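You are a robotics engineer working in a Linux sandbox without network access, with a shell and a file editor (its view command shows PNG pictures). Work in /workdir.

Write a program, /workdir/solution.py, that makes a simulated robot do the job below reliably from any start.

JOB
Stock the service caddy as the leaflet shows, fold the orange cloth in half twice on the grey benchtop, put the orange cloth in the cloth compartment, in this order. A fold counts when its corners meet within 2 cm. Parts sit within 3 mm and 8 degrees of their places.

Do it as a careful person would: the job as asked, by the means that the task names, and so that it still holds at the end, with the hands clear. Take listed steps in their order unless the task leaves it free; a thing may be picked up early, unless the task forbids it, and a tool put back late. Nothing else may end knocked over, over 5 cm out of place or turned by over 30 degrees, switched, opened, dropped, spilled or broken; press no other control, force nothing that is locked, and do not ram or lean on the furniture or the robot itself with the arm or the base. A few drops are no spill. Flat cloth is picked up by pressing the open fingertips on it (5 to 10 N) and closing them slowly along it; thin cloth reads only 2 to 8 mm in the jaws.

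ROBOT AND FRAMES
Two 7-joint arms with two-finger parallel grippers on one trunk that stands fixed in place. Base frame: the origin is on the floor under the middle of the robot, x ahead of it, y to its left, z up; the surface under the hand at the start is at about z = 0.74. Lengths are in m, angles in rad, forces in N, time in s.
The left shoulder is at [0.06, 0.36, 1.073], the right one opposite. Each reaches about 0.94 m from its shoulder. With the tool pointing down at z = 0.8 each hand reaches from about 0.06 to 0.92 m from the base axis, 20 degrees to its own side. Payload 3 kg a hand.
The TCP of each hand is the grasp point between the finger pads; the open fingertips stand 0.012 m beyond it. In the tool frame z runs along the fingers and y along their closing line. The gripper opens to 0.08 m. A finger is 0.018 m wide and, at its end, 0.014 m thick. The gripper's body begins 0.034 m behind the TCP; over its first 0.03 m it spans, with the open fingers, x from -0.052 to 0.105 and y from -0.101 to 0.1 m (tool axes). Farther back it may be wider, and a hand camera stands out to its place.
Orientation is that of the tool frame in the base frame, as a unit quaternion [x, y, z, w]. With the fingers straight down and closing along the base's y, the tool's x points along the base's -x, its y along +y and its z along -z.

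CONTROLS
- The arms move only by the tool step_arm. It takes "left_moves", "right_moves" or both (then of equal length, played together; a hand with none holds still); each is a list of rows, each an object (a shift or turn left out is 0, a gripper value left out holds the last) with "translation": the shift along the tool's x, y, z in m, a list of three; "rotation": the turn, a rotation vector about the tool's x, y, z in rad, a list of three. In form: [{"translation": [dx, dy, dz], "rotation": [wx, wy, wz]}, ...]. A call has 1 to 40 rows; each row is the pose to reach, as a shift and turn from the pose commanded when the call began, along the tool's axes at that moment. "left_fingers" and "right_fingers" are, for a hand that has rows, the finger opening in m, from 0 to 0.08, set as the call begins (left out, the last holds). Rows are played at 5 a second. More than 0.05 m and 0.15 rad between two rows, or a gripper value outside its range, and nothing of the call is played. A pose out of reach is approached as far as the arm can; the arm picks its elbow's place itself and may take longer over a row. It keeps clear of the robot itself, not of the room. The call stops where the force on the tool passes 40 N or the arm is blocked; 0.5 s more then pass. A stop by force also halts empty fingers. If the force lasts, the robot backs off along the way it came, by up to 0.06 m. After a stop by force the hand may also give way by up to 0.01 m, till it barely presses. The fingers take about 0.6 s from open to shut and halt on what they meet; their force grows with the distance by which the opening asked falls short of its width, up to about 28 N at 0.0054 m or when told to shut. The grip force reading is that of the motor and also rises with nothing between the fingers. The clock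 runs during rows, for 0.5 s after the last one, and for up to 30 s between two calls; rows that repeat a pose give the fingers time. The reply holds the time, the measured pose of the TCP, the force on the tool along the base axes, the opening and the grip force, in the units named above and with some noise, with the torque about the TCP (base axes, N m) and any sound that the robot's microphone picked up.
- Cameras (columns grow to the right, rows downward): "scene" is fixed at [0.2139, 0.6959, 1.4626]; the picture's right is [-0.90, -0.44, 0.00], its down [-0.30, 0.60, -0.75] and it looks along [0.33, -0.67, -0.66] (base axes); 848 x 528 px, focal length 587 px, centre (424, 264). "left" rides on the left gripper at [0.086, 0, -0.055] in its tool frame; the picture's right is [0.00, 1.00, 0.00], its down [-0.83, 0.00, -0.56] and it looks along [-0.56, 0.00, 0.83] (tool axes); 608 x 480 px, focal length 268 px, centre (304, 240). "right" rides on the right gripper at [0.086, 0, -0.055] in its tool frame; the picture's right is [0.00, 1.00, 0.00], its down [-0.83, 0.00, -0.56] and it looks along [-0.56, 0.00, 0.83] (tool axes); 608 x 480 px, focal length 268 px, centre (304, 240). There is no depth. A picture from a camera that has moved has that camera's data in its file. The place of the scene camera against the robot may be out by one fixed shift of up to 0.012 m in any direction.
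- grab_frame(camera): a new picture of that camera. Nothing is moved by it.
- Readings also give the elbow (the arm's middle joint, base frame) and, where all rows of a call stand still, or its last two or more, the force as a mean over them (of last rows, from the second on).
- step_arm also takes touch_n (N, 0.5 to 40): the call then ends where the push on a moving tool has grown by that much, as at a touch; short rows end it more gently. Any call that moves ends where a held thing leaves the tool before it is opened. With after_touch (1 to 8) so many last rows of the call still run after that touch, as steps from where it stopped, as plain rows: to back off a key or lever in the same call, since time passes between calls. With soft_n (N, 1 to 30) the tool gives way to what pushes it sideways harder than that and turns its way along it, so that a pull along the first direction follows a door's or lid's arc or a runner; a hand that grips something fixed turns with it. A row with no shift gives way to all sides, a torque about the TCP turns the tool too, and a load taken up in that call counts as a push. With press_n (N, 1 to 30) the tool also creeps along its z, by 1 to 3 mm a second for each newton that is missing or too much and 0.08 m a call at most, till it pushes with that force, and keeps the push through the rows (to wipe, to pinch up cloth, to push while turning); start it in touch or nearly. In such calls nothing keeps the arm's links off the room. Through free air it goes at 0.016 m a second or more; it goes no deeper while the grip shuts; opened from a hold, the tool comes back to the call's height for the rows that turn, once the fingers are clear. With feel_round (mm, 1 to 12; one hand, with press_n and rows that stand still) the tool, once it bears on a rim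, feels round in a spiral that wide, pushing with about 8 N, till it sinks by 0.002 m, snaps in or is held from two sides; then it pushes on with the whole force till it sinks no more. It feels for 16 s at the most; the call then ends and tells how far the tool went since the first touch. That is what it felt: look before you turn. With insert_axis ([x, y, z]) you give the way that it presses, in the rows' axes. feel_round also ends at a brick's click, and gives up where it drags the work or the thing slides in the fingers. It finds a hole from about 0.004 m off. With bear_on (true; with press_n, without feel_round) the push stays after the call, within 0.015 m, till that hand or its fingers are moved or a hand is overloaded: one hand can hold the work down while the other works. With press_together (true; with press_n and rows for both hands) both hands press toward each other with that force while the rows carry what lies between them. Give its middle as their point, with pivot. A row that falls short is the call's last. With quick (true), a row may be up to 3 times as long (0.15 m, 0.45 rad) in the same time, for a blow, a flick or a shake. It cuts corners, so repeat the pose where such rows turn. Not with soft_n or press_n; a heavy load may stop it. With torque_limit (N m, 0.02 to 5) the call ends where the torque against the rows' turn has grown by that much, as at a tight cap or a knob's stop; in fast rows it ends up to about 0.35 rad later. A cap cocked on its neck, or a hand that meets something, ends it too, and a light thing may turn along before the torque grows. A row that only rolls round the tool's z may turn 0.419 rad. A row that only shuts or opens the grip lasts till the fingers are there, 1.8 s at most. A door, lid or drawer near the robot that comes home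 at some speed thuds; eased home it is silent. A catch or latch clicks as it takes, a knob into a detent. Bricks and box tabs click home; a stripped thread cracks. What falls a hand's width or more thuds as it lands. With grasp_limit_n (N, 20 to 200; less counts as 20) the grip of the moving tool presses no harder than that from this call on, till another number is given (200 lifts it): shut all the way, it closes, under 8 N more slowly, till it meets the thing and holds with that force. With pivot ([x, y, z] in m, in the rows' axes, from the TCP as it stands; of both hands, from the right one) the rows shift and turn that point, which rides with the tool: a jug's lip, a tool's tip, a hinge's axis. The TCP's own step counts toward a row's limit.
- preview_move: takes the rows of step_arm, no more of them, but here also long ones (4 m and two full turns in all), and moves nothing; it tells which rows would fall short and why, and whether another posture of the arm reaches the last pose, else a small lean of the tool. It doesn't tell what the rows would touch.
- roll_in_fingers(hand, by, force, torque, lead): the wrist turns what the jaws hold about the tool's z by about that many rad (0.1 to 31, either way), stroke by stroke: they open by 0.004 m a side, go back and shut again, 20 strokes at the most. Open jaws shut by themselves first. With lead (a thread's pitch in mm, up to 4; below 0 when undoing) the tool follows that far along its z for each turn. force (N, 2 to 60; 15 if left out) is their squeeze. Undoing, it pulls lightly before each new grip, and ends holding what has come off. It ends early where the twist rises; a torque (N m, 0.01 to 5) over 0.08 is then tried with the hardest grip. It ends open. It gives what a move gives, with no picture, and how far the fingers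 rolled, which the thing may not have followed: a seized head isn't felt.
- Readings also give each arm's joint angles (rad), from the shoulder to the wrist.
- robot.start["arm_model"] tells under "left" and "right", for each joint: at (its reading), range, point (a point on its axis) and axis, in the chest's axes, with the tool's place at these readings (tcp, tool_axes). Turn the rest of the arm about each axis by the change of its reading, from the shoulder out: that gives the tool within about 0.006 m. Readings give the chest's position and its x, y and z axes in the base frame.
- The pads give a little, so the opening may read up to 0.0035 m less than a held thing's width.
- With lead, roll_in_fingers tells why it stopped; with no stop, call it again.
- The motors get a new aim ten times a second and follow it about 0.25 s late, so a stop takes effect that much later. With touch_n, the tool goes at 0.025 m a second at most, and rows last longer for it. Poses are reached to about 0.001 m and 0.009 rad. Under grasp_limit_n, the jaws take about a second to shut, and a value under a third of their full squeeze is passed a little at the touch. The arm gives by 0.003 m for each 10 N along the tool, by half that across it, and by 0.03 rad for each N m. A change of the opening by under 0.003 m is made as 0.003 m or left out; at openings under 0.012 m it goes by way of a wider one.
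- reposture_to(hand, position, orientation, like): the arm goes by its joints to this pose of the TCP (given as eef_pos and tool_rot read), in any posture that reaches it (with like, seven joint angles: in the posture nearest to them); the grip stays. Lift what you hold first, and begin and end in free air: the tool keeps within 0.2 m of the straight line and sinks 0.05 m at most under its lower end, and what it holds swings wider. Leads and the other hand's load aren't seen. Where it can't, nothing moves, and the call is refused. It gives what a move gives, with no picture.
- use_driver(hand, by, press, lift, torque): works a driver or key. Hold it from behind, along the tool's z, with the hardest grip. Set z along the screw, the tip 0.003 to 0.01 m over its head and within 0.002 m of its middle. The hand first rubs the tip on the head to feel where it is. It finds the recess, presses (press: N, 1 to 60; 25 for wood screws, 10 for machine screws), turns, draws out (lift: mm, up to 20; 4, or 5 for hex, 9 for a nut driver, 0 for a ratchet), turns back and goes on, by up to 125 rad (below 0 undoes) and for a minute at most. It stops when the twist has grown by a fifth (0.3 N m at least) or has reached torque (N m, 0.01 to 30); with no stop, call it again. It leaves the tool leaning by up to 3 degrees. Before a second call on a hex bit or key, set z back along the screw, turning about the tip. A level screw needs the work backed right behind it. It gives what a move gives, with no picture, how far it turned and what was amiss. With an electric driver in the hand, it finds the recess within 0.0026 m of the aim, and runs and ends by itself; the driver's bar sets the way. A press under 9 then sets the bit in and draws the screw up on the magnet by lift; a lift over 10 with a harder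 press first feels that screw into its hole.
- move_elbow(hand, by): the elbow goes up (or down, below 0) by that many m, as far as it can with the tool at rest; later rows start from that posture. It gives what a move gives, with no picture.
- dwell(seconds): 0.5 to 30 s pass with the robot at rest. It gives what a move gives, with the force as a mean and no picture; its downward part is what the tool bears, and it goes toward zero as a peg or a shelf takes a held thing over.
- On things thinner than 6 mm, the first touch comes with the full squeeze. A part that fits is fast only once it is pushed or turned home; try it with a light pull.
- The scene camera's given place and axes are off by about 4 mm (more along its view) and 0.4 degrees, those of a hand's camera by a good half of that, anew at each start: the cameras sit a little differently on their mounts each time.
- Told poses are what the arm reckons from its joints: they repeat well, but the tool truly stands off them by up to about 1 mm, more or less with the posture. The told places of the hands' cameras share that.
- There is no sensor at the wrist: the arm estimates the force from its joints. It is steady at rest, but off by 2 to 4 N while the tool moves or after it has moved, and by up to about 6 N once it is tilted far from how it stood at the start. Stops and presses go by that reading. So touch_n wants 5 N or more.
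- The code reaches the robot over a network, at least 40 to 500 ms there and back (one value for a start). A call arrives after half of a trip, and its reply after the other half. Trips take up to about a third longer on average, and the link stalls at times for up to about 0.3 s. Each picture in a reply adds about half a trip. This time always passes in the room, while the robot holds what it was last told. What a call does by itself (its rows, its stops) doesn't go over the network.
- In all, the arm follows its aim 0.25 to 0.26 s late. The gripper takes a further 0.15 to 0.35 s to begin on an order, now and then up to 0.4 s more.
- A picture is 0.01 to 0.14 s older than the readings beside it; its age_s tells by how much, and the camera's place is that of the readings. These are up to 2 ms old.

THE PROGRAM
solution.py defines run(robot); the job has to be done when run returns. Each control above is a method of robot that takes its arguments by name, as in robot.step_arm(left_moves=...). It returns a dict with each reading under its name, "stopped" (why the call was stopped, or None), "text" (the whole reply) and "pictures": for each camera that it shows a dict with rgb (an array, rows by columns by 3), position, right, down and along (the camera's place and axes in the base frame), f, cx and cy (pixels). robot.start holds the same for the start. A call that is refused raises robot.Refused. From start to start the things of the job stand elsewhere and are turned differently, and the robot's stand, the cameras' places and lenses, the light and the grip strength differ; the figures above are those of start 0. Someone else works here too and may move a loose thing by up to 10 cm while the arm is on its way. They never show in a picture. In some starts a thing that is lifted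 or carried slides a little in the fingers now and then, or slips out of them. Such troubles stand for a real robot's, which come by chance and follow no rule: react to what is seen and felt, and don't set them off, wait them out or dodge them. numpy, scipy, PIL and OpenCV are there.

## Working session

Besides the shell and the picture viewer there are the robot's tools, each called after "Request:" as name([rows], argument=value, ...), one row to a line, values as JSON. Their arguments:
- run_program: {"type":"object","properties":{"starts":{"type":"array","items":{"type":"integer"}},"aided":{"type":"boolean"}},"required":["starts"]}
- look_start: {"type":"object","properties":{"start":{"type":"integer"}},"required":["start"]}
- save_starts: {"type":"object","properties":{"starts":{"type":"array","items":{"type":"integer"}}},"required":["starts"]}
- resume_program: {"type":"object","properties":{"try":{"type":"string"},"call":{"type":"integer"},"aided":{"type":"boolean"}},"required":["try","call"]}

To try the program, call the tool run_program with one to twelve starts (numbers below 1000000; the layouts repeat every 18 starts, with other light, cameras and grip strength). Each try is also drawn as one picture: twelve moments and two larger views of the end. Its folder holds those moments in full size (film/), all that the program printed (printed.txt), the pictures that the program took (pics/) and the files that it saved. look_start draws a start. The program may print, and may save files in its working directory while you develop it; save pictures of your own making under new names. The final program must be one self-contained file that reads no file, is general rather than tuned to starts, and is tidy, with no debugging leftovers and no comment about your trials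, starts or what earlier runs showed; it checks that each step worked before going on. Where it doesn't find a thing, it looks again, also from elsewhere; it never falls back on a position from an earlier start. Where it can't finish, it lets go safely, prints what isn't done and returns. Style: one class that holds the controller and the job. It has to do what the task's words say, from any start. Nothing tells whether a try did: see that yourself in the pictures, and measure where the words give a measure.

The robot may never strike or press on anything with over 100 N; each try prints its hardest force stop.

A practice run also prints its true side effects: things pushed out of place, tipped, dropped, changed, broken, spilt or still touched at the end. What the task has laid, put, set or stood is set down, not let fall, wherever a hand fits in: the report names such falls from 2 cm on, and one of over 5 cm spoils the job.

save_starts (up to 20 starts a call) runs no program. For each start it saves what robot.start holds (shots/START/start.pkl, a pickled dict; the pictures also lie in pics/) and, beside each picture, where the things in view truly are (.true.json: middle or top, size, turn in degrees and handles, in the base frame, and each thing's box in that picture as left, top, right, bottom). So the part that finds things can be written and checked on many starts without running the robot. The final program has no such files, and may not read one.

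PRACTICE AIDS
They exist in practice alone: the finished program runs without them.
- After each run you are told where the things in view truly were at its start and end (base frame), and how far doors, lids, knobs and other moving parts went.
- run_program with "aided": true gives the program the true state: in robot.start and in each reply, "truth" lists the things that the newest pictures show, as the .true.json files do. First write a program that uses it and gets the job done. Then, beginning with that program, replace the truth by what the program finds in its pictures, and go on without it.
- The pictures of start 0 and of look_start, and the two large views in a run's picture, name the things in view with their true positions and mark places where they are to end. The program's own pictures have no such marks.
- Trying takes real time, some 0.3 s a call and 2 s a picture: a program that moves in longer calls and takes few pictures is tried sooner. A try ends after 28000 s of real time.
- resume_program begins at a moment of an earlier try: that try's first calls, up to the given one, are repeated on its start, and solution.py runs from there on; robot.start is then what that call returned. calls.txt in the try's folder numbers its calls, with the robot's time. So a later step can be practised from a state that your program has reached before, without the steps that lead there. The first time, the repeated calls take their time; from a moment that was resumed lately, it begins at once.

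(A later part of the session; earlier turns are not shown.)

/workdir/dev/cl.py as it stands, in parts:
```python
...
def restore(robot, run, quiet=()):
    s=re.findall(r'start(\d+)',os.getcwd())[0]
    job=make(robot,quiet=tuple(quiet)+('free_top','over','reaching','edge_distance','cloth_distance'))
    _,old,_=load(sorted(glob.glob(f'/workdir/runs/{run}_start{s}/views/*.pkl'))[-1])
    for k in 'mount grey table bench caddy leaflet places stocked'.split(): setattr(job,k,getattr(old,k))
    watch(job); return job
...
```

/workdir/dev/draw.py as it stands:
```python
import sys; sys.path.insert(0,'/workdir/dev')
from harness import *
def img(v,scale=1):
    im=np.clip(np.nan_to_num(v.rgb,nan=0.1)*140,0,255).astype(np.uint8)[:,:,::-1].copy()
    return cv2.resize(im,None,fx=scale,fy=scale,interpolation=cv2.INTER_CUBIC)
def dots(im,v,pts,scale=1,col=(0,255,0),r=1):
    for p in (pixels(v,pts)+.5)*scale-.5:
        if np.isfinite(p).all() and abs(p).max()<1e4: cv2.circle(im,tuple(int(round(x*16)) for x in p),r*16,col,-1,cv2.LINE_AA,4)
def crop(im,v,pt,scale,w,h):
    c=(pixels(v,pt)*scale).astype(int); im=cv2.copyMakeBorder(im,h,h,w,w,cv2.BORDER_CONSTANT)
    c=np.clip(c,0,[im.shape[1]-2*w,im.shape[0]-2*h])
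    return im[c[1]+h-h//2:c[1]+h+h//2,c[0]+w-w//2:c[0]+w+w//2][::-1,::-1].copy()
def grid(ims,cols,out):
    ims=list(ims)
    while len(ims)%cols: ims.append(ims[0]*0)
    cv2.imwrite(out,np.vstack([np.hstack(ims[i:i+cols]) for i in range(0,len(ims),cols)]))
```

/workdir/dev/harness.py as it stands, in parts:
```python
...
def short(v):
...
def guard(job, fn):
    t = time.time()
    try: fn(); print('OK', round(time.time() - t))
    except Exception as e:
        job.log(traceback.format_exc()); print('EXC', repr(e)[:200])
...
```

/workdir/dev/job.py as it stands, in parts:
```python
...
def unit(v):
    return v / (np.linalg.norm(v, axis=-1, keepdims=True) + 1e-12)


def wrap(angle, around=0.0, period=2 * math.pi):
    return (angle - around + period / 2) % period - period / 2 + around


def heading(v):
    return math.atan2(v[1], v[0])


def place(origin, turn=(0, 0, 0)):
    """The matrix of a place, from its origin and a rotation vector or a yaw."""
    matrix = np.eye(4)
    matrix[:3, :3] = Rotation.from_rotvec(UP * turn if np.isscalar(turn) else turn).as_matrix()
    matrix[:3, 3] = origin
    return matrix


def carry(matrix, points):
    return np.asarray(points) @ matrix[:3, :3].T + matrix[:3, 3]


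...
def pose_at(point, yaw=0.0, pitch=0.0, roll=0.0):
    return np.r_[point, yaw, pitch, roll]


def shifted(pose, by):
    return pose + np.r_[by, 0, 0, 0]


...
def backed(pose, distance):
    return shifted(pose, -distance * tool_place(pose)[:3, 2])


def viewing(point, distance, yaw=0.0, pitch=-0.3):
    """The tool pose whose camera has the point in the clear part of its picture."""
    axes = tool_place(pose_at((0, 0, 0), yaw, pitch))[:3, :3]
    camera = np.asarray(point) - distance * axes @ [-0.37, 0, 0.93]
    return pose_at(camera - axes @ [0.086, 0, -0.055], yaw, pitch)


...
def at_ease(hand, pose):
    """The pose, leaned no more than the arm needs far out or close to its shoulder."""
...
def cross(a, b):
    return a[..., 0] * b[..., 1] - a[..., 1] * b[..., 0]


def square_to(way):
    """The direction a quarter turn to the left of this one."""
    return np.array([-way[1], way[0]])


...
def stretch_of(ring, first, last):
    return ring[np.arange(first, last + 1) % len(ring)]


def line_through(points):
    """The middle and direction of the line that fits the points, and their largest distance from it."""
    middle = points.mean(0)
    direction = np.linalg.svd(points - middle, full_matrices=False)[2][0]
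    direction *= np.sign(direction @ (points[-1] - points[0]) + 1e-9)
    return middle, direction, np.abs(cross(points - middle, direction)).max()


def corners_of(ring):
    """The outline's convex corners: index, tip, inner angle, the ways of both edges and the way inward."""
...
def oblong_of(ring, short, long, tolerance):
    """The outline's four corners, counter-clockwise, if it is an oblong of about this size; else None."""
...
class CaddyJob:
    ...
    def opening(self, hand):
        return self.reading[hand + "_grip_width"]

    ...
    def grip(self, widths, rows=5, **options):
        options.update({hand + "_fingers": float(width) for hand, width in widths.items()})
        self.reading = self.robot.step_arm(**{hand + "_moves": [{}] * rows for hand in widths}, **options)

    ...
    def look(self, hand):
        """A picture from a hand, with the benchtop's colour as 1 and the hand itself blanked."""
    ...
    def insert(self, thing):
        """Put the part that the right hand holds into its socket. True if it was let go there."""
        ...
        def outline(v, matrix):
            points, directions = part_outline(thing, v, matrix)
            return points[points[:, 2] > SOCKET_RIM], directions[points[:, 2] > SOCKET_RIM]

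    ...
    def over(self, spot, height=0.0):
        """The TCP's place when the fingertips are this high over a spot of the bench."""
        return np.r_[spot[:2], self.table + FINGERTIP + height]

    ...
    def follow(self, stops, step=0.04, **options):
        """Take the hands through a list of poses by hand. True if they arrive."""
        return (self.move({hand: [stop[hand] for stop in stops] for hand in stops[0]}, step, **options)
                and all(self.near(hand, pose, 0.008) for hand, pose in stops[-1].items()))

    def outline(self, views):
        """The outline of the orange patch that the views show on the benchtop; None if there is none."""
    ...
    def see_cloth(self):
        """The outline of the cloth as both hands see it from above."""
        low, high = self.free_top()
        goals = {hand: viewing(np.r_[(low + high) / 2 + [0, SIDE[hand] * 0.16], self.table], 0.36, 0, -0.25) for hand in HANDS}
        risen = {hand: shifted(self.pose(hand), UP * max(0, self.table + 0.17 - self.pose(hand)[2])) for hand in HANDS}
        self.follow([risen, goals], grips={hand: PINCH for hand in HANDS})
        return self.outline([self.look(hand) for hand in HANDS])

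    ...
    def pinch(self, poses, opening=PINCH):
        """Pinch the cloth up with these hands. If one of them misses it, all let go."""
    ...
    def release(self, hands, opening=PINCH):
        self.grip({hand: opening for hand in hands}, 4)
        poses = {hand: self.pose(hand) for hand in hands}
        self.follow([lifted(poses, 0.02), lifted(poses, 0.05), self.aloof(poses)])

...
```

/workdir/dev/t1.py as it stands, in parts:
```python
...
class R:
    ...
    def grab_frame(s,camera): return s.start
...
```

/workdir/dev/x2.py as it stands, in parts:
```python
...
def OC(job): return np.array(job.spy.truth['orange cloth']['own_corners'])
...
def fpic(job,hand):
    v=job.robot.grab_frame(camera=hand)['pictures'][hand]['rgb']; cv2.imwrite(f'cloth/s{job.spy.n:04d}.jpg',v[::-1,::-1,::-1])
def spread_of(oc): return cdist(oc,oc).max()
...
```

```bash
cd /workdir; cat > dev/x3.py <<'EOF'
from x2 import *
def ordered(c): return np.roll(c,-np.argmax((c+np.roll(c,-1,0))[:,1]),0)  # far-left, near-left, near-right, far-right
def flip(job,hand='right',s=-1,share=.45,op=.04,h=.03,short=.045,roll=.35,rise=.1):
    ring=job.see_cloth(); c=ordered(oblong_of(ring,.1415,.283,.03))
    (f0,n0),(f1,n1)=((c[0],c[1]),(c[3],c[2]))[::s]
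    a,b=f0+share*(n0-f0),f1+share*(n1-f1); u=unit(b-a)
    a=ring[np.argmin(np.linalg.norm(ring-a,axis=1))]
    pose=pose_at(job.over(a+(op/2-.005)*u),heading(f0-n0))
    job.pinch({hand:pose},op); job.log('# w',job.opening(hand))
    def arc(goal):
        t=(1-np.cos(np.linspace(0,math.pi,17)[1:]))/2
        return [{hand:shifted(pose+k*(goal-pose),UP*(2*rise-h)*math.sqrt(k*(1-k)))} for k in t]
    goal=pose_at(job.over(b-short*u,h),heading(f1-n1),0,s*roll)
    job.follow(arc(goal)[:9],.02); fpic(job,hand)
    cs=corners_of(job.outline([job.look(hand)])); f2,n2=[min((k.tip for k in cs),key=lambda t:math.dist(t,p)) for p in (f1,n1)]
    job.log('# target',f1,n1,'->',f2,n2,OC(job).tolist())
    b=f2+share*(n2-f2); goal=pose_at(job.over(b-short*u,h),heading(f2-n2),0,s*roll); stops=arc(goal)
    job.follow(stops[9:]+stops[-1:],.02); fpic(job,hand); job.log('# held',OC(job).tolist())
    job.grip({hand:.07},4); fpic(job,hand); job.log('# open',OC(job).tolist())
    job.follow([{hand:backed(goal,.03)},{hand:shifted(backed(goal,.05),UP*.08)}],.02); fpic(job,hand)
    ring=job.see_cloth(); job.log('# END',OC(job).tolist(),spread_of(OC(job)),oblong_of(ring,.14,.14,.04))
    return ring
def close_up(job,ring,hand='right'):
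    for yaw,pitch in ((0,-.3),(1.57,0.1)):
        job.follow([{hand:viewing(np.r_[ring.mean(0),job.table],.2,yaw,pitch)}]); fpic(job,hand)
EOF
cat > solution.py <<'EOF'
import sys
sys.path.insert(0, '/workdir/dev')
from x3 import *
def run(robot):
    job = restore(robot,'015',quiet=('pinch_poses','take_cloth')); job.spy.cap=900
    def go():
        ring=flip(job); close_up(job,ring); job.log('#',job.T); job.see_cloth()
    guard(job, go)
EOF
cat dev/hs.py dev/oc.sh dev/cs.py
```

```text
import sys; sys.path.insert(0,'/workdir/dev')
from draw import *
import glob
r=sys.argv[1]; n=int(sys.argv[2])
fs=sorted(glob.glob(f'/workdir/runs/{r}/cloth/*.png')+glob.glob(f'/workdir/runs/{r}/cloth/*.jpg'),key=lambda p:p[-8:-4])
ims=[cv2.imread(p) for p in fs]
ims=[cv2.resize(i[30:300,20:340] if i.shape[1]==400 else i,(int(sys.argv[3]),int(sys.argv[3])*4//5),interpolation=cv2.INTER_AREA) for i in ims]
grid(ims,n,'/tmp/a.png')
grep -v '  \. \| lead ' /workdir/runs/$1/log.txt | sed -E 's/\{holds.*hands=/{/; s/\(\([-0-9., ()]*\)\)//' | cut -c1-${2:-210}; grep 'STOP\|reach' /workdir/runs/$1/log.txt | grep -v 'changed by' | cut -c1-250
"""cs.py glob: one line per run of the cloth rounds"""
import sys,glob,re
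for run in sorted(sum([glob.glob('/workdir/runs/'+g) for g in sys.argv[1:]],[])):
    ev=[];on=False
    for l in open(run+'/log.txt'):
        w=l.split()
        if 'STOCKED' in l: on=True
        if not on or len(w)<3: continue
        if w[2]=='TRUE': ev.append(f'|{w[0]}:{w[-2]}')
        elif w[2]=='PLAN': ev.append(('W' if 'whole=True' in l else 'H' if 'whole=False' in l else 'T')+re.search(r'merit=(\S+)',l).group(1)[:3])
        elif "press_n" in l and "fingers': 0.0}" in l: ev.append('w%.0f'%(1e4*float(re.search(r' w(\S+)',l).group(1)))+('!' if 'STOP' in l else ''))
        elif 'held thing left' in l: ev.append('SLIP')
        elif 'out of reach' in l: ev.append('SHORT')
        elif 'STOP' in l and 'changed by' not in l: ev.append('STOP')
        elif w[2] in('pinch','hang','lay') and '-> False' in l: ev.append('no'+w[2])
        elif w[2] in ('FLAT',) or w[2].startswith('#'): ev.append(' '.join(w[2:]))
    print(run.split('_')[-1],' '.join(ev))
```

Request:
resume_program(try="019_start5", call=241, aided=true)

```text
start 5: the program ran to its end; ended at 528 s after 27 calls; force stops 0; side effects: none; picture: runs/025_start5/film.png
truly, at the start (base frame, m): white cleaner bottle middle [0.373, 0.054, 0.776], turned 152.0 degrees; black battery pack middle [0.698, 0.254, 0.769], turned 89.0 degrees; green screw tube middle [0.532, 0.179, 0.769], turned 71.0 degrees; brown oil bottle middle [0.423, 0.228, 0.77], turned -49.0 degrees; yellow grease pot middle [0.301, 0.086, 0.76], turned -54.0 degrees; purple fuse box middle [0.304, 0.007, 0.76], turned -100.0 degrees; blue servo tester middle [0.498, 0.258, 0.767], turned 123.0 degrees; red horn box middle [0.452, 0.111, 0.761], turned -155.0 degrees; orange cloth middle [0.389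, -0.144, 0.761], its own corners [[0.489, -0.13, 0.741], [0.423, -0.193, 0.741], [0.333, -0.155, 0.743], [0.438, -0.104, 0.76]], 21% lying open; grey benchtop top [0.543, -0.125, 0.74], turned -90.0 degrees; cloth compartment top [0.396, -0.403, 0.744], turned -90.0 degrees; service caddy leaflet middle [0.698, 0.0, 0.873], turned -88.0 degrees; service caddy middle [0.455, -0.403, 0.752], turned -90.0 degrees
truly, at the end (base frame, m): brown oil bottle middle [0.583, -0.474, 0.774], turned 6.0 degrees; yellow grease pot middle [0.521, -0.333, 0.764], turned -46.0 degrees; orange cloth middle [0.44, 0.078, 0.745], its own corners [[0.504, 0.144, 0.741], [0.506, 0.139, 0.749], [0.515, 0.142, 0.762], [0.511, 0.137, 0.759]], 27% lying open; grey benchtop top [0.543, -0.125, 0.74], turned -90.0 degrees; cloth compartment top [0.396, -0.403, 0.744], turned -90.0 degrees; service caddy leaflet middle [0.698, 0.0, 0.873], turned -88.0 degrees
OK 47
```

```bash
cd /workdir; grep '#' runs/025_start5/log.txt | cut -c1-900; python dev/hs.py 025_start5 3 420; tail -3 runs/025_start5/calls.txt
```

```text
   8  505.9 # w 0.003
  11  509.5 # target [0.5045 0.1562] [0.3698 0.1616] -> [0.5166 0.1487] [0.3664 0.1312] [[0.504, 0.144, 0.741], [0.494, 0.131, 0.766], [0.493, -0.001, 0.847], [0.49, -0.009, 0.846]]
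  13  512.3 # held [[0.504, 0.144, 0.741], [0.496, 0.131, 0.764], [0.504, 0.074, 0.777], [0.5, 0.075, 0.784]]
  15  514.8 # open [[0.504, 0.144, 0.741], [0.502, 0.136, 0.758], [0.509, 0.133, 0.776], [0.501, 0.133, 0.777]]
  20  520.1 # END [[0.504, 0.144, 0.741], [0.506, 0.139, 0.749], [0.515, 0.142, 0.762], [0.511, 0.137, 0.759]] 0.023790754506740657 [[0.362  0.0159]
  24  526.4 # {'name': 'orange cloth', 'centre': [0.44, 0.078, 0.745], 'corners': [[0.36, 0.014, 0.74], [0.503, -0.004, 0.743], [0.515, 0.142, 0.762], [0.362, 0.145, 0.75]], 'top_z': 0.768, 'own_corners': [[0.504, 0.144, 0.741], [0.506, 0.139, 0.749], [0.515, 0.142, 0.762], [0.511, 0.137, 0.759]], 'lies_open': 0.27}
266 527.7 s step_arm
267 527.8 s grab_frame
268 528.0 s grab_frame
```

View /tmp/a.png

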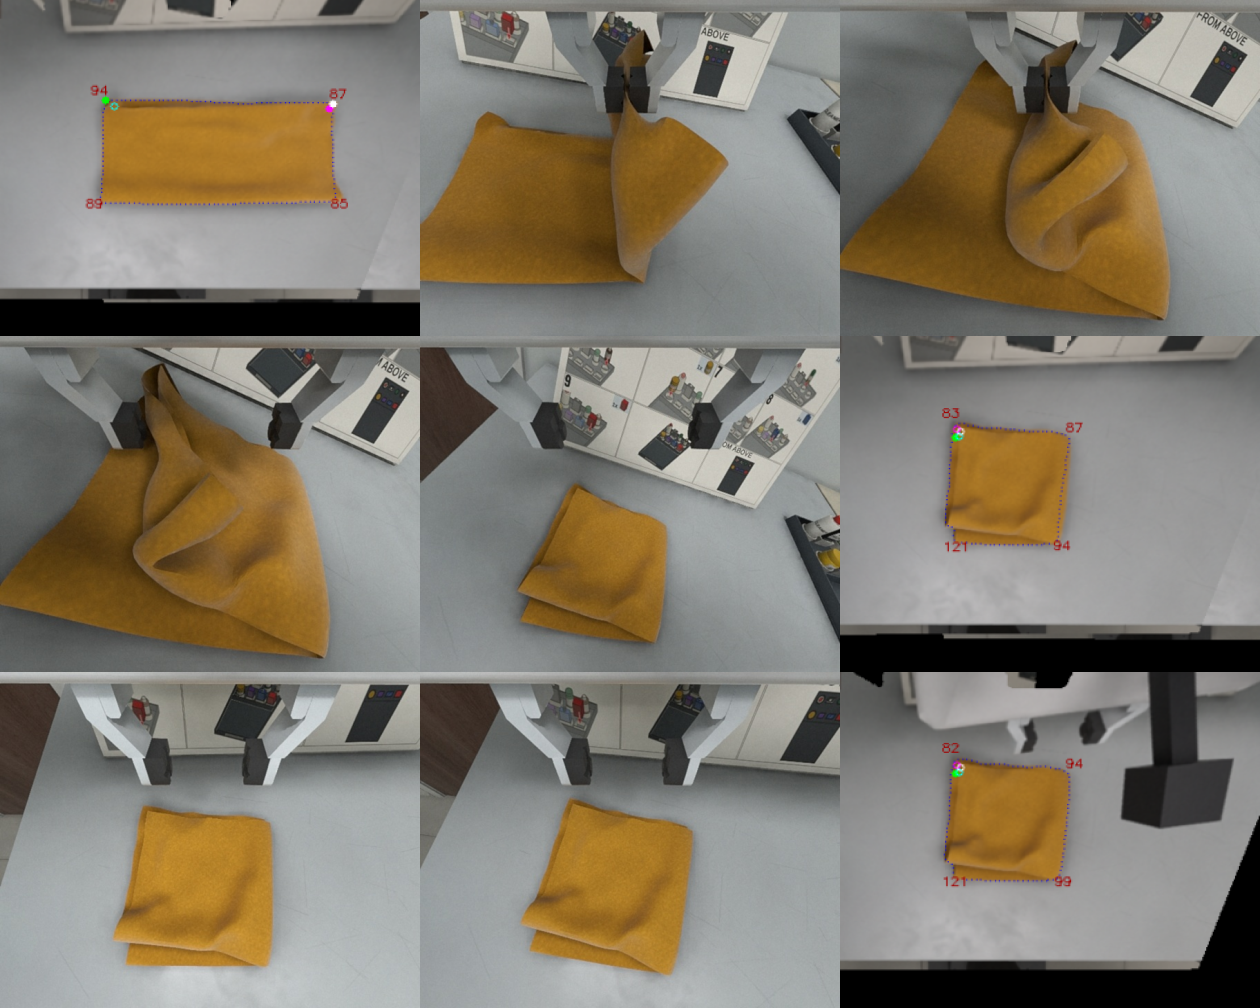

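```bash
cd /workdir; tail -14 runs/025_start5/log.txt | cut -c1-260; sed -n '258,268p' runs/025_start5/calls.txt
```

```text
  16  517.0   . 7r r[0.4464, 0.1128, 0.9091] w0.0704 F[2.2, -1.7, -0.4]   
  18  520.1   . 10r l[0.4498, 0.1564, 1.0242] w0.04 F[0.6, 0.4, -0.1] r[0.4486, -0.1632, 1.0245] w0.0403 F[1.8, 0.5, -1.4] {'left_fingers': 0.04, 'right_fingers': 0.04}  
  20  520.1 see_cloth -> arr(294, 2)  
  20  520.1 TRUE [[0.504, 0.144, 0.741], [0.506, 0.139, 0.749], [0.515, 0.142, 0.762], [0.511, 0.137, 0.759]] 0.27 0.768
  20  520.1 # END [[0.504, 0.144, 0.741], [0.506, 0.139, 0.749], [0.515, 0.142, 0.762], [0.511, 0.137, 0.759]] 0.023790754506740657 [[0.362  0.0159]
 [0.5037 0.0003]
 [0.5214 0.1429]
 [0.3643 0.145 ]]
  21  524.7   . 8r r[0.4874, 0.0703, 0.8677] w0.0403 F[1.4, 0.3, -2.3]   ['right hand out of reach, appro:row 8 (row 8: the arm would meet the other arm; short by 0.012 m and 0.0 rad)']
  23  526.4   . 13r r[0.4833, 0.0705, 0.8685] w0.0403 F[2.4, 0.0, -1.1]   ['right hand out of reach, appro:row 2 (row 2: the arm would meet the other arm; short by 0.003 m and 0.105 rad)']
  24  526.4 # {'name': 'orange cloth', 'centre': [0.44, 0.078, 0.745], 'corners': [[0.36, 0.014, 0.74], [0.503, -0.004, 0.743], [0.515, 0.142, 0.762], [0.362, 0.145, 0.75]], 'top_z': 0.768, 'own_corners': [[0.504, 0.144, 0.741], [0.506, 0.139, 0.749], [0.515, 
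  25  527.7   . 9r l[0.4499, 0.1564, 1.0243] w0.04 F[1.4, -0.3, 0.4] r[0.4837, 0.0708, 0.8945] w0.0403 F[2.9, 0.3, -2.2] {'left_fingers': 0.04, 'right_fingers': 0.04}  ['right hand out of reach, appro:row 2 (row 2: the arm would meet the other arm; short by 0.
  27  527.7 see_cloth -> arr(295, 2)  
  27  527.7 TRUE [[0.504, 0.144, 0.741], [0.506, 0.139, 0.749], [0.515, 0.142, 0.762], [0.511, 0.137, 0.759]] 0.27 0.768
258 517.2 s grab_frame
259 520.1 s step_arm
260 520.3 s grab_frame
261 520.5 s grab_frame
262 524.7 s step_arm
263 524.8 s grab_frame
264 526.4 s step_arm
265 526.5 s grab_frame
266 527.7 s step_arm
267 527.8 s grab_frame
268 528.0 s grab_frame
```

```bash
cd /workdir; cat >> dev/x3.py <<'EOF'
def spic(job,p,r=70):
    s=job.robot.grab_frame(camera='scene')['pictures']['scene']; d=np.array(p)-s['position']
    u,v=[int(s['f']*(d@s[k])/(d@s['along'])+s[c]) for k,c in (('right','cx'),('down','cy'))]
    im=np.pad(s['rgb'],((200,200),(200,200),(0,0)))[200+v-r:200+v+r,200+u-r*5//4:200+u+r*5//4,::-1]
    cv2.imwrite(f'cloth/c{job.spy.n:04d}.jpg',cv2.resize(im,(500,400),interpolation=cv2.INTER_CUBIC))
def rel(job): o=OC(job); return ((o-o[0])[1:]*1000).round().astype(int).tolist(), round(spread_of(o),4)
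def stow_test(job,kind,op=.04,inset=.015,share=.35,relop=.04):
    hand='right'; ring=job.see_cloth(); c=ordered(oblong_of(ring,.14,.14,.04)); mid=c.mean(0)
    comp=carry(job.caddy,np.r_[COMPARTMENT_MIDDLE,0])[:2]
    if kind=='corner':
        inward=unit(mid-c[0]); spot=c[0]+inset*inward; yaw=heading(-inward); turn=math.pi/2; reach=.2-inset
    else:
        a,b=(c[0],c[1]) if kind=='open' else (c[2],c[3]) if kind=='spine' else (c[3],c[0])
        inward=square_to(unit(b-a)); e=a+share*(b-a); e=ring[np.argmin(np.linalg.norm(ring-e,axis=1))]
        spot=e+inset*inward; yaw=wrap(heading(b-a),0,math.pi); turn=0; reach=.145-inset
    pose=pose_at(job.over(spot),yaw); job.pinch({hand:pose},op); job.log('# w',job.opening(hand),rel(job)); fpic(job,hand)
    top=reach+.04
    job.follow([{hand:pose_at(job.over(spot+k*(mid-spot),z),yaw)} for k,z in ((0,.02),(.3,.06),(.7,.6*top),(1,top),(1,top),(1,top))],.02)
    spic(job,job.over(mid,.08)); fpic(job,hand); job.log('# hung',job.opening(hand),rel(job))
    R=lambda v: carry(place((0,0,0),turn),np.r_[v,0])[:2]
    goal=comp+R(spot-mid); way=-R(inward); y2=yaw+turn
    job.follow([{hand:at_ease(hand,pose_at(job.over(goal-k*reach*way,z),y2))} for k,z in ((.95,top),(.95,top),(.95,top),(.95,reach+.005))],.025)
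    spic(job,job.over(comp,.06))
    job.follow([{hand:at_ease(hand,pose_at(job.over(goal-k*reach*way,.012+z*reach),y2))} for k,z in ((.8,.85),(.55,.65),(.3,.4),(.1,.15),(0,0),(0,0))],.015)
    fpic(job,hand); job.log('# down',job.opening(hand),rel(job))
    job.release([hand],relop)
    job.follow([{hand:at_ease(hand,viewing(np.r_[comp,job.table],.24,0,-.45))}]); fpic(job,hand); job.log('# END',rel(job),job.spy.truth['orange cloth'],comp)
EOF
cat > solution.py <<'EOF'
import sys
sys.path.insert(0, '/workdir/dev')
from x3 import *
def run(robot):
    job = restore(robot,'015',quiet=('pinch_poses','take_cloth')); job.spy.cap=900
    guard(job, lambda: stow_test(job,'open'))
EOF
```

```text
(no output)
```

Request:
resume_program(try="025_start5", call=261, aided=true)

```text
start 5: the program ran to its end; ended at 553 s after 20 calls; force stops 0; side effects: none; picture: runs/026_start5/film.png
truly, at the start (base frame, m): white cleaner bottle middle [0.373, 0.054, 0.776], turned 152.0 degrees; black battery pack middle [0.698, 0.254, 0.769], turned 89.0 degrees; green screw tube middle [0.532, 0.179, 0.769], turned 71.0 degrees; brown oil bottle middle [0.423, 0.228, 0.77], turned -49.0 degrees; yellow grease pot middle [0.301, 0.086, 0.76], turned -54.0 degrees; purple fuse box middle [0.304, 0.007, 0.76], turned -100.0 degrees; blue servo tester middle [0.498, 0.258, 0.767], turned 123.0 degrees; red horn box middle [0.452, 0.111, 0.761], turned -155.0 degrees; orange cloth middle [0.389, -0.144, 0.761], its own corners [[0.489, -0.13, 0.741], [0.423, -0.193, 0.741], [0.333, -0.155, 0.743], [0.438, -0.104, 0.76]], 21% lying open; grey benchtop top [0.543, -0.125, 0.74], turned -90.0 degrees; cloth compartment top [0.396, -0.403, 0.744], turned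 -90.0 degrees; service caddy leaflet middle [0.698, 0.0, 0.873], turned -88.0 degrees; service caddy middle [0.455, -0.403, 0.752], turned -90.0 degrees
truly, at the end (base frame, m): white cleaner bottle middle [0.584, -0.332, 0.78], turned -149.0 degrees; black battery pack middle [0.583, -0.378, 0.773], turned 90.0 degrees; green screw tube middle [0.583, -0.425, 0.773], turned 131.0 degrees; brown oil bottle middle [0.582, -0.473, 0.774], turned 6.0 degrees; yellow grease pot middle [0.521, -0.331, 0.764], turned -46.0 degrees; purple fuse box middle [0.521, -0.378, 0.764], turned -90.0 degrees; blue servo tester middle [0.521, -0.425, 0.771], turned 90.0 degrees; red horn box middle [0.521, -0.472, 0.765], turned -90.0 degrees; orange cloth middle [0.419, -0.358, 0.75], its own corners [[0.495, -0.283, 0.741], [0.49, -0.273, 0.755], [0.472, -0.32, 0.767], [0.468, -0.319, 0.763]], 27% lying open; grey benchtop top [0.543, -0.125, 0.74], turned -90.0 degrees; cloth compartment top [0.395, -0.4, 0.744], turned -90.0 degrees; service caddy middle [0.455, -0.401, 0.752], turned -90.0 degrees; white basket middle [0.465, -0.78, 0.78], turned 0.0 degrees
OK 89
```

```bash
cd /workdir; r=$(ls runs | tail -1); grep '#\|STOP\|reach' runs/$r/log.txt | grep -v 'changed by' | cut -c1-500; python dev/hs.py $r 4 340
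```

```text
   8  533.4 # w 0.0021 ([[2, -1, 4], [12, -11, 22], [6, -9, 20]], np.float64(0.0274))
  12  536.9 # hung 0.0021 ([[-2, -5, 16], [-16, -76, 181], [-21, -76, 183]], np.float64(0.1993))
  16  547.1 # down 0.0021 ([[-5, 9, 15], [-24, -45, 30], [-29, -45, 27]], np.float64(0.0603))
  20  552.4 # END ([[-5, 10, 14], [-23, -37, 26], [-27, -36, 22]], np.float64(0.0517)) {'name': 'orange cloth', 'centre': [0.419, -0.358, 0.75], 'corners': [[0.354, -0.285, 0.743], [0.343, -0.428, 0.744], [0.489, -0.426, 0.761], [0.49, -0.273, 0.755]], 'top_z': 0.771, 'own_corners': [[0.495, -0.283, 0.741], [0.49, -0.273, 0.755], [0.472, -0.32, 0.767], [0.468, -0.319, 0.763]], 'lies_open': 0.27} [ 0.3963 -0.4024]
```

View /tmp/a.png

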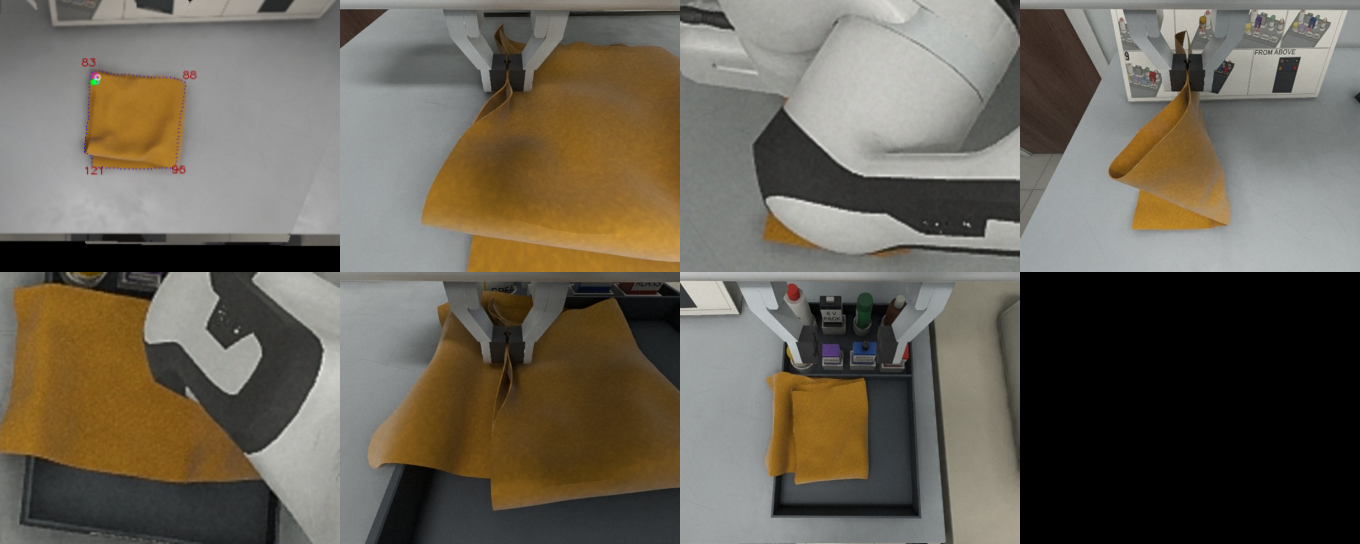

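```bash
cd /workdir; sed -i "s/stow_test(job,'open')/stow_test(job,'corner',op=.075,inset=.028,relop=.05)/" solution.py; sed -i 's/    spic(job,job.over(mid,.08)); fpic/    fpic/; s/^    spic(job,job.over(comp,.06))/    fpic(job,hand)/' dev/x3.py; cat > dev/last.sh <<'EOF'
cd /workdir; r=$(ls runs | tail -1); grep '#\|STOP\|reach\|Error' runs/$r/log.txt | grep -v 'changed by' | cut -c1-${3:-330}; python dev/hs.py $r ${1:-4} ${2:-320}
EOF
```

```text
(no output)
```

Request:
resume_program(try="025_start5", call=261, aided=true)

```text
start 5: the program ran to its end; ended at 560 s after 19 calls; force stops 0; side effects: none; picture: runs/027_start5/film.png
truly, at the start (base frame, m): white cleaner bottle middle [0.373, 0.054, 0.776], turned 152.0 degrees; black battery pack middle [0.698, 0.254, 0.769], turned 89.0 degrees; green screw tube middle [0.532, 0.179, 0.769], turned 71.0 degrees; brown oil bottle middle [0.423, 0.228, 0.77], turned -49.0 degrees; yellow grease pot middle [0.301, 0.086, 0.76], turned -54.0 degrees; purple fuse box middle [0.304, 0.007, 0.76], turned -100.0 degrees; blue servo tester middle [0.498, 0.258, 0.767], turned 123.0 degrees; red horn box middle [0.452, 0.111, 0.761], turned -155.0 degrees; orange cloth middle [0.389, -0.144, 0.761], its own corners [[0.489, -0.13, 0.741], [0.423, -0.193, 0.741], [0.333, -0.155, 0.743], [0.438, -0.104, 0.76]], 21% lying open; grey benchtop top [0.543, -0.125, 0.74], turned -90.0 degrees; cloth compartment top [0.396, -0.403, 0.744], turned -90.0 degrees; service caddy leaflet middle [0.698, 0.0, 0.873], turned -88.0 degrees; service caddy middle [0.455, -0.403, 0.752], turned -90.0 degrees
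truly, at the end (base frame, m): white cleaner bottle middle [0.583, -0.333, 0.78], turned -149.0 degrees; black battery pack middle [0.583, -0.379, 0.773], turned 90.0 degrees; green screw tube middle [0.583, -0.427, 0.773], turned 132.0 degrees; brown oil bottle middle [0.583, -0.474, 0.774], turned 6.0 degrees; yellow grease pot middle [0.521, -0.333, 0.764], turned -46.0 degrees; purple fuse box middle [0.521, -0.379, 0.764], turned -90.0 degrees; blue servo tester middle [0.522, -0.427, 0.771], turned 90.0 degrees; red horn box middle [0.521, -0.474, 0.765], turned -90.0 degrees; orange cloth middle [0.387, -0.406, 0.755], its own corners [[0.336, -0.332, 0.755], [0.345, -0.328, 0.75], [0.342, -0.32, 0.772], [0.349, -0.322, 0.771]], 23% lying open; grey benchtop top [0.543, -0.125, 0.74], turned -90.0 degrees; cloth compartment top [0.396, -0.403, 0.744], turned -90.0 degrees; service caddy middle [0.455, -0.403, 0.752], turned -90.0 degrees; teal t-shirt middle [0.455, -0.771, 0.779], its own corners (two of the hem, then the upper outer ends) [[0.451, -0.852, 0.746], [0.433, -0.776, 0.745], [0.554, -0.754, 0.745], [0.382, -0.832, 0.747]], the middle of its top edge [0.508, -0.679, 0.746], 17% lying open; white basket middle [0.465, -0.78, 0.78], turned 0.0 degrees
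OK 80
```

```bash
sh /workdir/dev/last.sh 3
```

```text
   8  537.3 # w 0.0046 ([[-2, -4, -9], [5, 1, 11], [4, -6, 23]], np.float64(0.0326))
  11  541.2 # hung 0.0046 ([[-2, -4, -9], [5, 1, 11], [3, -9, 26]], np.float64(0.0357))
  15  551.9 # down 0.0044 ([[1, 1, -9], [3, 7, 16], [17, 4, 25]], np.float64(0.0377))
  19  560.1 # END ([[9, 4, -5], [6, 12, 17], [13, 10, 16]], np.float64(0.0236)) {'name': 'orange cloth', 'centre': [0.387, -0.406, 0.755], 'corners': [[0.301, -0.43, 0.745], [0.421, -0.502, 0.766], [0.469, -0.37, 0.745], [0.342, -0.32, 0.772]], 'top_z': 0.775, 'own_corners': [[0.336, -0.332, 0.755], [0.345, -0.328, 0.75], [0.342
```

View /tmp/a.png

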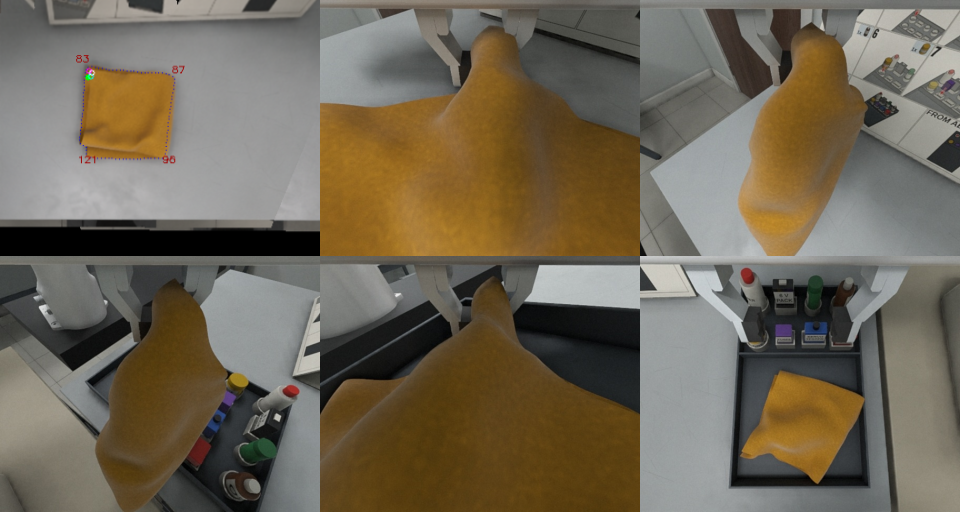

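```bash
cd /workdir; sed -i "s/stow_test(job,.*))/stow_test(job,'spine',op=.05,inset=.015,share=.5))/" solution.py; cat solution.py | tail -1
```

```text
    guard(job, lambda: stow_test(job,'spine',op=.05,inset=.015,share=.5))
```

Request:
resume_program(try="025_start5", call=261, aided=true)

```text
start 5: the program ran to its end; ended at 555 s after 19 calls; force stops 0; side effects: none; picture: runs/028_start5/film.png
truly, at the start (base frame, m): white cleaner bottle middle [0.373, 0.054, 0.776], turned 152.0 degrees; black battery pack middle [0.698, 0.254, 0.769], turned 89.0 degrees; green screw tube middle [0.532, 0.179, 0.769], turned 71.0 degrees; brown oil bottle middle [0.423, 0.228, 0.77], turned -49.0 degrees; yellow grease pot middle [0.301, 0.086, 0.76], turned -54.0 degrees; purple fuse box middle [0.304, 0.007, 0.76], turned -100.0 degrees; blue servo tester middle [0.498, 0.258, 0.767], turned 123.0 degrees; red horn box middle [0.452, 0.111, 0.761], turned -155.0 degrees; orange cloth middle [0.389, -0.144, 0.761], its own corners [[0.489, -0.13, 0.741], [0.423, -0.193, 0.741], [0.333, -0.155, 0.743], [0.438, -0.104, 0.76]], 21% lying open; grey benchtop top [0.543, -0.125, 0.74], turned -90.0 degrees; cloth compartment top [0.396, -0.403, 0.744], turned -90.0 degrees; service caddy leaflet middle [0.698, 0.0, 0.873], turned -88.0 degrees; service caddy middle [0.455, -0.403, 0.752], turned -90.0 degrees
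truly, at the end (base frame, m): white cleaner bottle middle [0.583, -0.333, 0.78], turned -149.0 degrees; black battery pack middle [0.583, -0.379, 0.773], turned 90.0 degrees; green screw tube middle [0.583, -0.427, 0.773], turned 132.0 degrees; brown oil bottle middle [0.583, -0.474, 0.774], turned 6.0 degrees; yellow grease pot middle [0.521, -0.333, 0.764], turned -46.0 degrees; purple fuse box middle [0.521, -0.379, 0.764], turned -90.0 degrees; blue servo tester middle [0.522, -0.427, 0.771], turned 90.0 degrees; red horn box middle [0.521, -0.474, 0.765], turned -90.0 degrees; orange cloth middle [0.402, -0.404, 0.75], its own corners [[0.467, -0.365, 0.745], [0.47, -0.336, 0.749], [0.479, -0.335, 0.758], [0.472, -0.362, 0.758]], 26% lying open; grey benchtop top [0.543, -0.125, 0.74], turned -90.0 degrees; cloth compartment top [0.396, -0.403, 0.744], turned -90.0 degrees; service caddy middle [0.455, -0.403, 0.752], turned -90.0 degrees; teal t-shirt middle [0.455, -0.771, 0.779], its own corners (two of the hem, then the upper outer ends) [[0.451, -0.852, 0.746], [0.433, -0.776, 0.745], [0.554, -0.754, 0.745], [0.382, -0.832, 0.747]], the middle of its top edge [0.508, -0.679, 0.746], 17% lying open; white basket middle [0.465, -0.78, 0.78], turned 0.0 degrees
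OK 75
```

```bash
sh /workdir/dev/last.sh 3
```

```text
   8  536.9 # w 0.003 ([[1, -5, 7], [13, -3, 18], [3, -20, 17]], np.float64(0.0264))
  11  540.4 # hung 0.0028 ([[13, 26, 13], [13, 42, 8], [13, 32, 35]], np.float64(0.0492))
  15  549.4 # down 0.0028 ([[2, 29, 4], [11, 30, 13], [4, 3, 13]], np.float64(0.0345))
  19  554.7 # END ([[3, 29, 4], [12, 30, 13], [5, 3, 13]], np.float64(0.0348)) {'name': 'orange cloth', 'centre': [0.402, -0.404, 0.75], 'corners': [[0.322, -0.463, 0.757], [0.458, -0.489, 0.758], [0.479, -0.335, 0.758], [0.331, -0.328, 0.748]], 'top_z': 0.787, 'own_corners': [[0.467, -0.365, 0.745], [0.47, -0.336, 0.749], [0.47
```

View /tmp/a.png

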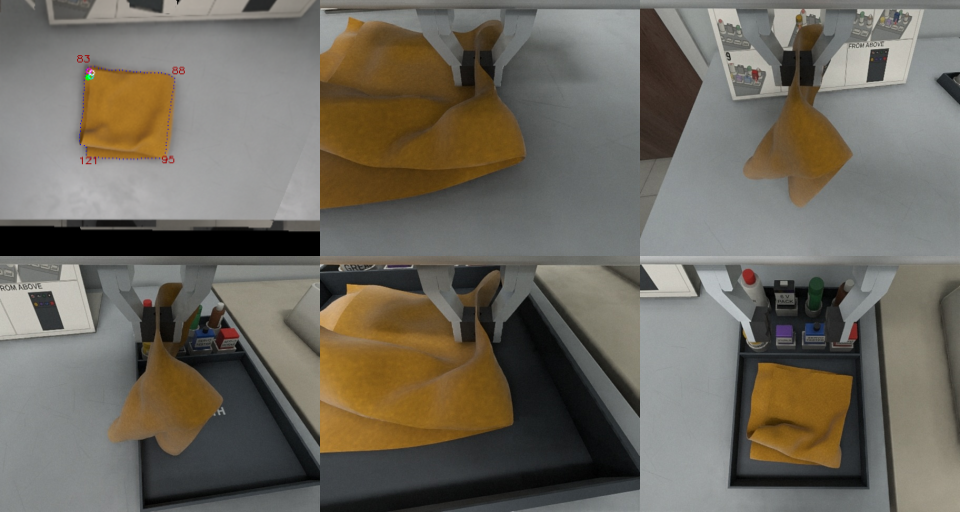

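```bash
cd /workdir
cat >> dev/x3.py <<'EOF'
def quad(ring,c):
    idx=[np.argmin(np.linalg.norm(ring-p,axis=1)) for p in c]; L=[]
    for i,j in zip(idx,np.roll(idx,-1)):
        n=(j-i)%len(ring); L.append(line_through(stretch_of(ring,i+10,i+n-10))[:2])
    return np.array([p+d*cross(q-p,e)/cross(d,e) for (p,d),(q,e) in zip(L[-1:]+L[:-1],L)])
def flip_corner(job,op=.06,inset=.022,h=.025,short=.03,rise=.1,turn=1.57):
    hand='right'; ring=job.see_cloth(); c=quad(ring,ordered(oblong_of(ring,.1415,.283,.03)))
    inward=unit(unit(c[0]-c[3])+unit(c[2]-c[3])); pose=pose_at(job.over(c[3]+inset*inward),heading(-inward))
    job.pinch({hand:pose},op); job.log('# w',job.opening(hand),OC(job).tolist()); fpic(job,hand)
    b=OC(job)[0,:2]; in2=unit(unit(c[3]-c[0])+unit(c[1]-c[0]))
    goal=pose_at(job.over(b+short*in2,h),pose[3]+turn)
    t=(1-np.cos(np.linspace(0,math.pi,17)[1:]))/2
    stops=[{hand:shifted(pose+k*(goal-pose),(UP*(2*rise-h)-[.04,0,0])*math.sqrt(k*(1-k)))} for k in t]
    job.follow(stops[:9],.02); fpic(job,hand)
    job.follow(stops[9:]+stops[-1:],.02); fpic(job,hand); job.log('# held',OC(job).tolist())
    job.release([hand],op); fpic(job,hand)
    ring=job.see_cloth(); job.log('# END',rel(job),job.T['corners'])
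EOF
sed -i "s/stow_test(job,.*))/flip_corner(job))/" solution.py
```

```text
(no output)
```

Request:
resume_program(try="019_start5", call=241, aided=true)

```text
start 5: the program ran to its end; ended at 526 s after 19 calls; force stops 0; side effects: none; picture: runs/029_start5/film.png
truly, at the start (base frame, m): white cleaner bottle middle [0.373, 0.054, 0.776], turned 152.0 degrees; black battery pack middle [0.698, 0.254, 0.769], turned 89.0 degrees; green screw tube middle [0.532, 0.179, 0.769], turned 71.0 degrees; brown oil bottle middle [0.423, 0.228, 0.77], turned -49.0 degrees; yellow grease pot middle [0.301, 0.086, 0.76], turned -54.0 degrees; purple fuse box middle [0.304, 0.007, 0.76], turned -100.0 degrees; blue servo tester middle [0.498, 0.258, 0.767], turned 123.0 degrees; red horn box middle [0.452, 0.111, 0.761], turned -155.0 degrees; orange cloth middle [0.389, -0.144, 0.761], its own corners [[0.489, -0.13, 0.741], [0.423, -0.193, 0.741], [0.333, -0.155, 0.743], [0.438, -0.104, 0.76]], 21% lying open; grey benchtop top [0.543, -0.125, 0.74], turned -90.0 degrees; cloth compartment top [0.396, -0.403, 0.744], turned -90.0 degrees; service caddy leaflet middle [0.698, 0.0, 0.873], turned -88.0 degrees; service caddy middle [0.455, -0.403, 0.752], turned -90.0 degrees
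truly, at the end (base frame, m): white cleaner bottle middle [0.583, -0.333, 0.78], turned -149.0 degrees; black battery pack middle [0.583, -0.379, 0.773], turned 90.0 degrees; green screw tube middle [0.583, -0.427, 0.773], turned 132.0 degrees; brown oil bottle middle [0.583, -0.474, 0.774], turned 6.0 degrees; yellow grease pot middle [0.521, -0.333, 0.764], turned -46.0 degrees; purple fuse box middle [0.521, -0.379, 0.764], turned -90.0 degrees; blue servo tester middle [0.522, -0.427, 0.771], turned 90.0 degrees; red horn box middle [0.521, -0.474, 0.765], turned -90.0 degrees; orange cloth middle [0.447, 0.058, 0.747], its own corners [[0.507, 0.153, 0.741], [0.504, 0.131, 0.766], [0.492, 0.164, 0.741], [0.522, -0.097, 0.741]], 34% lying open; grey benchtop top [0.543, -0.125, 0.74], turned -90.0 degrees; cloth compartment top [0.396, -0.403, 0.744], turned -90.0 degrees; service caddy leaflet middle [0.698, 0.0, 0.873], turned -88.0 degrees; service caddy middle [0.455, -0.403, 0.752], turned -90.0 degrees
OK 55
```

```bash
sh /workdir/dev/last.sh 3
```

```text
   8  511.2 # w 0.003 [[0.506, 0.153, 0.741], [0.504, 0.129, 0.767], [0.507, -0.129, 0.74], [0.518, -0.117, 0.742]]
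  13  518.3 # held [[0.506, 0.153, 0.741], [0.504, 0.128, 0.768], [0.498, 0.147, 0.761], [0.522, -0.097, 0.741]]
  19  525.8 # END ([[-3, -22, 25], [-15, 11, 0], [15, -250, 0]], np.float64(0.2627)) [[0.374, 0.156, 0.755], [0.418, -0.031, 0.754], [0.522, -0.097, 0.741], [0.507, 0.153, 0.741]]
```

View /tmp/a.png

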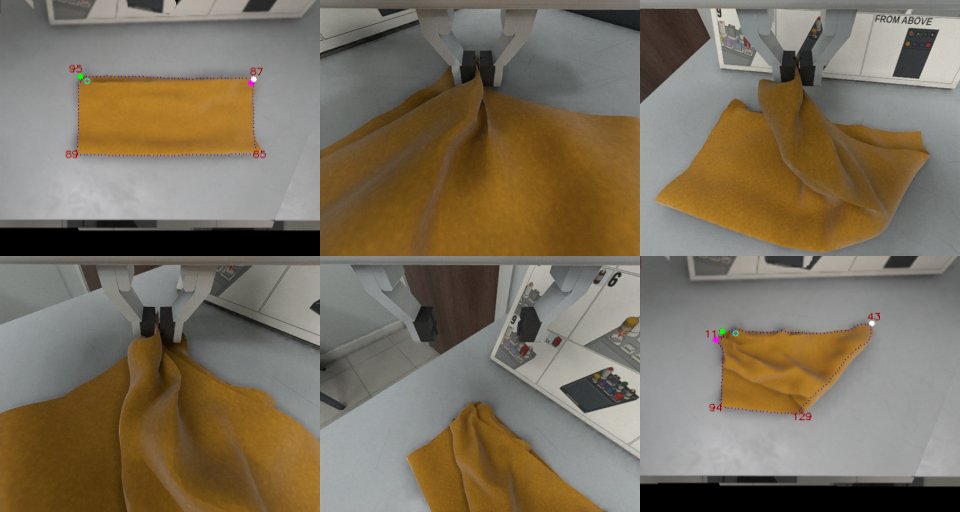

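```bash
cd /workdir
grep -h '# right\|# left' runs/02[0-3]_start5/log.txt | cut -c1-200
```

```text
   9  504.8 # left 0.06 0.014 0.04 0 z 0.0016 0.0017 w 0.0021 0.0021 corner z [0.057 0.065] 
  21  521.4 # right 0.06 0.014 0.04 0 z 0.0016 0.0016 w 0.0032 0.0032 corner z [0.046 0.046] 
  33  537.8 # left 0.06 0.014 0.04 0.1 z 0.0034 0.0027 w 0.0021 0.0021 corner z [0.051 0.063] 
  45  554.3 # right 0.06 0.014 0.04 0.1 z 0.0037 0.0022 w 0.0035 0.0035 corner z [0.047 0.043] 
  57  571.9 # left 0.04 0.024 0.055 0 z 0.0019 0.0019 w 0.0023 0.0023 corner z [0.068 0.078] 
  69  597.3 # right 0.04 0.024 0.055 0 z 0.0018 0.0018 w 0.0032 0.003 corner z [0.058 0.048] 
  81  616.3 # left 0.07 0.03 0.04 0 z 0.0023 0.0024 w 0.0018 0.0018 corner z [0.006 0.056] 
  93  637.3 # right 0.07 0.03 0.04 0 z 0.0019 0.0022 w 0.0037 0.0037 corner z [0.036 0.033] 
  11  510.6 # left 0.9797697
  26  537.1 # left 0.7350685
```

```bash
cd /workdir; for r in 021 022 023; do echo == $r; grep -h "fingers': 0.0}\| hang \| pinch \| trail \|# " runs/${r}_start5/log.txt | sed -E 's/\(\([-0-9., ()]*\)\)//' | cut -c1-230; done
```

```text
== 021
   8  507.1   . 2r r[0.4374, 0.1455, 0.7538] w0.0018 F[0.8, 0.8, 7.5] {'press_n': 7, 'right_fingers': 0.0}  
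   8  507.1 pinch {right:[0.4368, 0.1457, 0.7524, -0.0404, 0.0, 0.0]} -> True OC [[0.502, 0.174, 0.741], [0.489, 0.159, 0.768], [0.492, -0.113, 0.742], [0.5, -0.118, 0.742]] 
  11  513.4 hang (right) [0.436, 0.0127] [0.436, 0.1127] 0.2900 0.0000 -> True OC [[0.447, 0.105, 0.862], [0.471, 0.157, 1.02], [0.486, 0.088, 0.756], [0.432, 0.1, 0.743]] 
  14  517.8 trail (right) (0, -1)  -> True OC [[0.447, -0.032, 0.744], [0.473, -0.063, 0.885], [0.515, 0.06, 0.751], [0.428, 0.094, 0.743]] 
  15  517.8 # [array([0.5216, 0.0651])]
  18  521.4 trail (right) (0, -1)  -> True OC [[0.459, -0.052, 0.741], [0.473, -0.198, 0.77], [0.509, 0.047, 0.751], [0.401, 0.085, 0.741]] 
== 022
   8  508.4   . 2r r[0.4379, 0.1357, 0.7538] w0.0025 F[2.1, 1.2, 7.7] {'press_n': 7, 'right_fingers': 0.0}  
   8  508.4 pinch {right:[0.4364, 0.1347, 0.7524, -0.0404, 0.0, 0.0]} 0.0600 -> True OC [[0.479, 0.17, 0.741], [0.485, 0.168, 0.767], [0.492, -0.108, 0.742], [0.498, -0.114, 0.742]] 
  11  510.6 # left 0.9797697
  23  535.7   . 2r r[0.4384, 0.1475, 0.7538] w0.003 F[2.1, -0.5, 6.6] {'press_n': 7, 'right_fingers': 0.0}  
  23  535.7 pinch {right:[0.438, 0.1476, 0.7524, -0.0219, 0.0, 0.0]} 0.0600 -> True OC [[0.481, 0.196, 0.741], [0.473, 0.198, 0.744], [0.492, -0.074, 0.742], [0.495, -0.084, 0.742]] 
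  26  537.1 # left 0.7350685
== 023
   8  507.0   . 2r r[0.4356, 0.1446, 0.7555] w0.0018 F[0.5, 0.8, 7.6] {'press_n': 7, 'right_fingers': 0.0}  
   8  507.0 pinch {right:[0.4354, 0.1437, 0.7524, -0.0408, 0.0, -0.06]} 0.0400 -> True OC [[0.506, 0.163, 0.741], [0.493, 0.166, 0.752], [0.5, -0.117, 0.741], [0.499, -0.131, 0.742]] 
  10  513.3 hang (right) [0.4357, 0.0118] [0.4357, 0.1118] 0.2900 0.0000 -> True OC [[0.465, 0.165, 0.837], [0.464, 0.158, 1.041], [0.472, 0.187, 0.764], [0.52, 0.042, 0.745]] 
  12  517.1 trail (right) (0, -1)  -> True OC [[0.491, 0.025, 0.762], [0.475, -0.066, 0.892], [0.51, 0.097, 0.748], [0.519, 0.044, 0.742]] 
  13  517.1 # [array([0.3697, 0.0644]), array([0.5138, 0.1021])]
```

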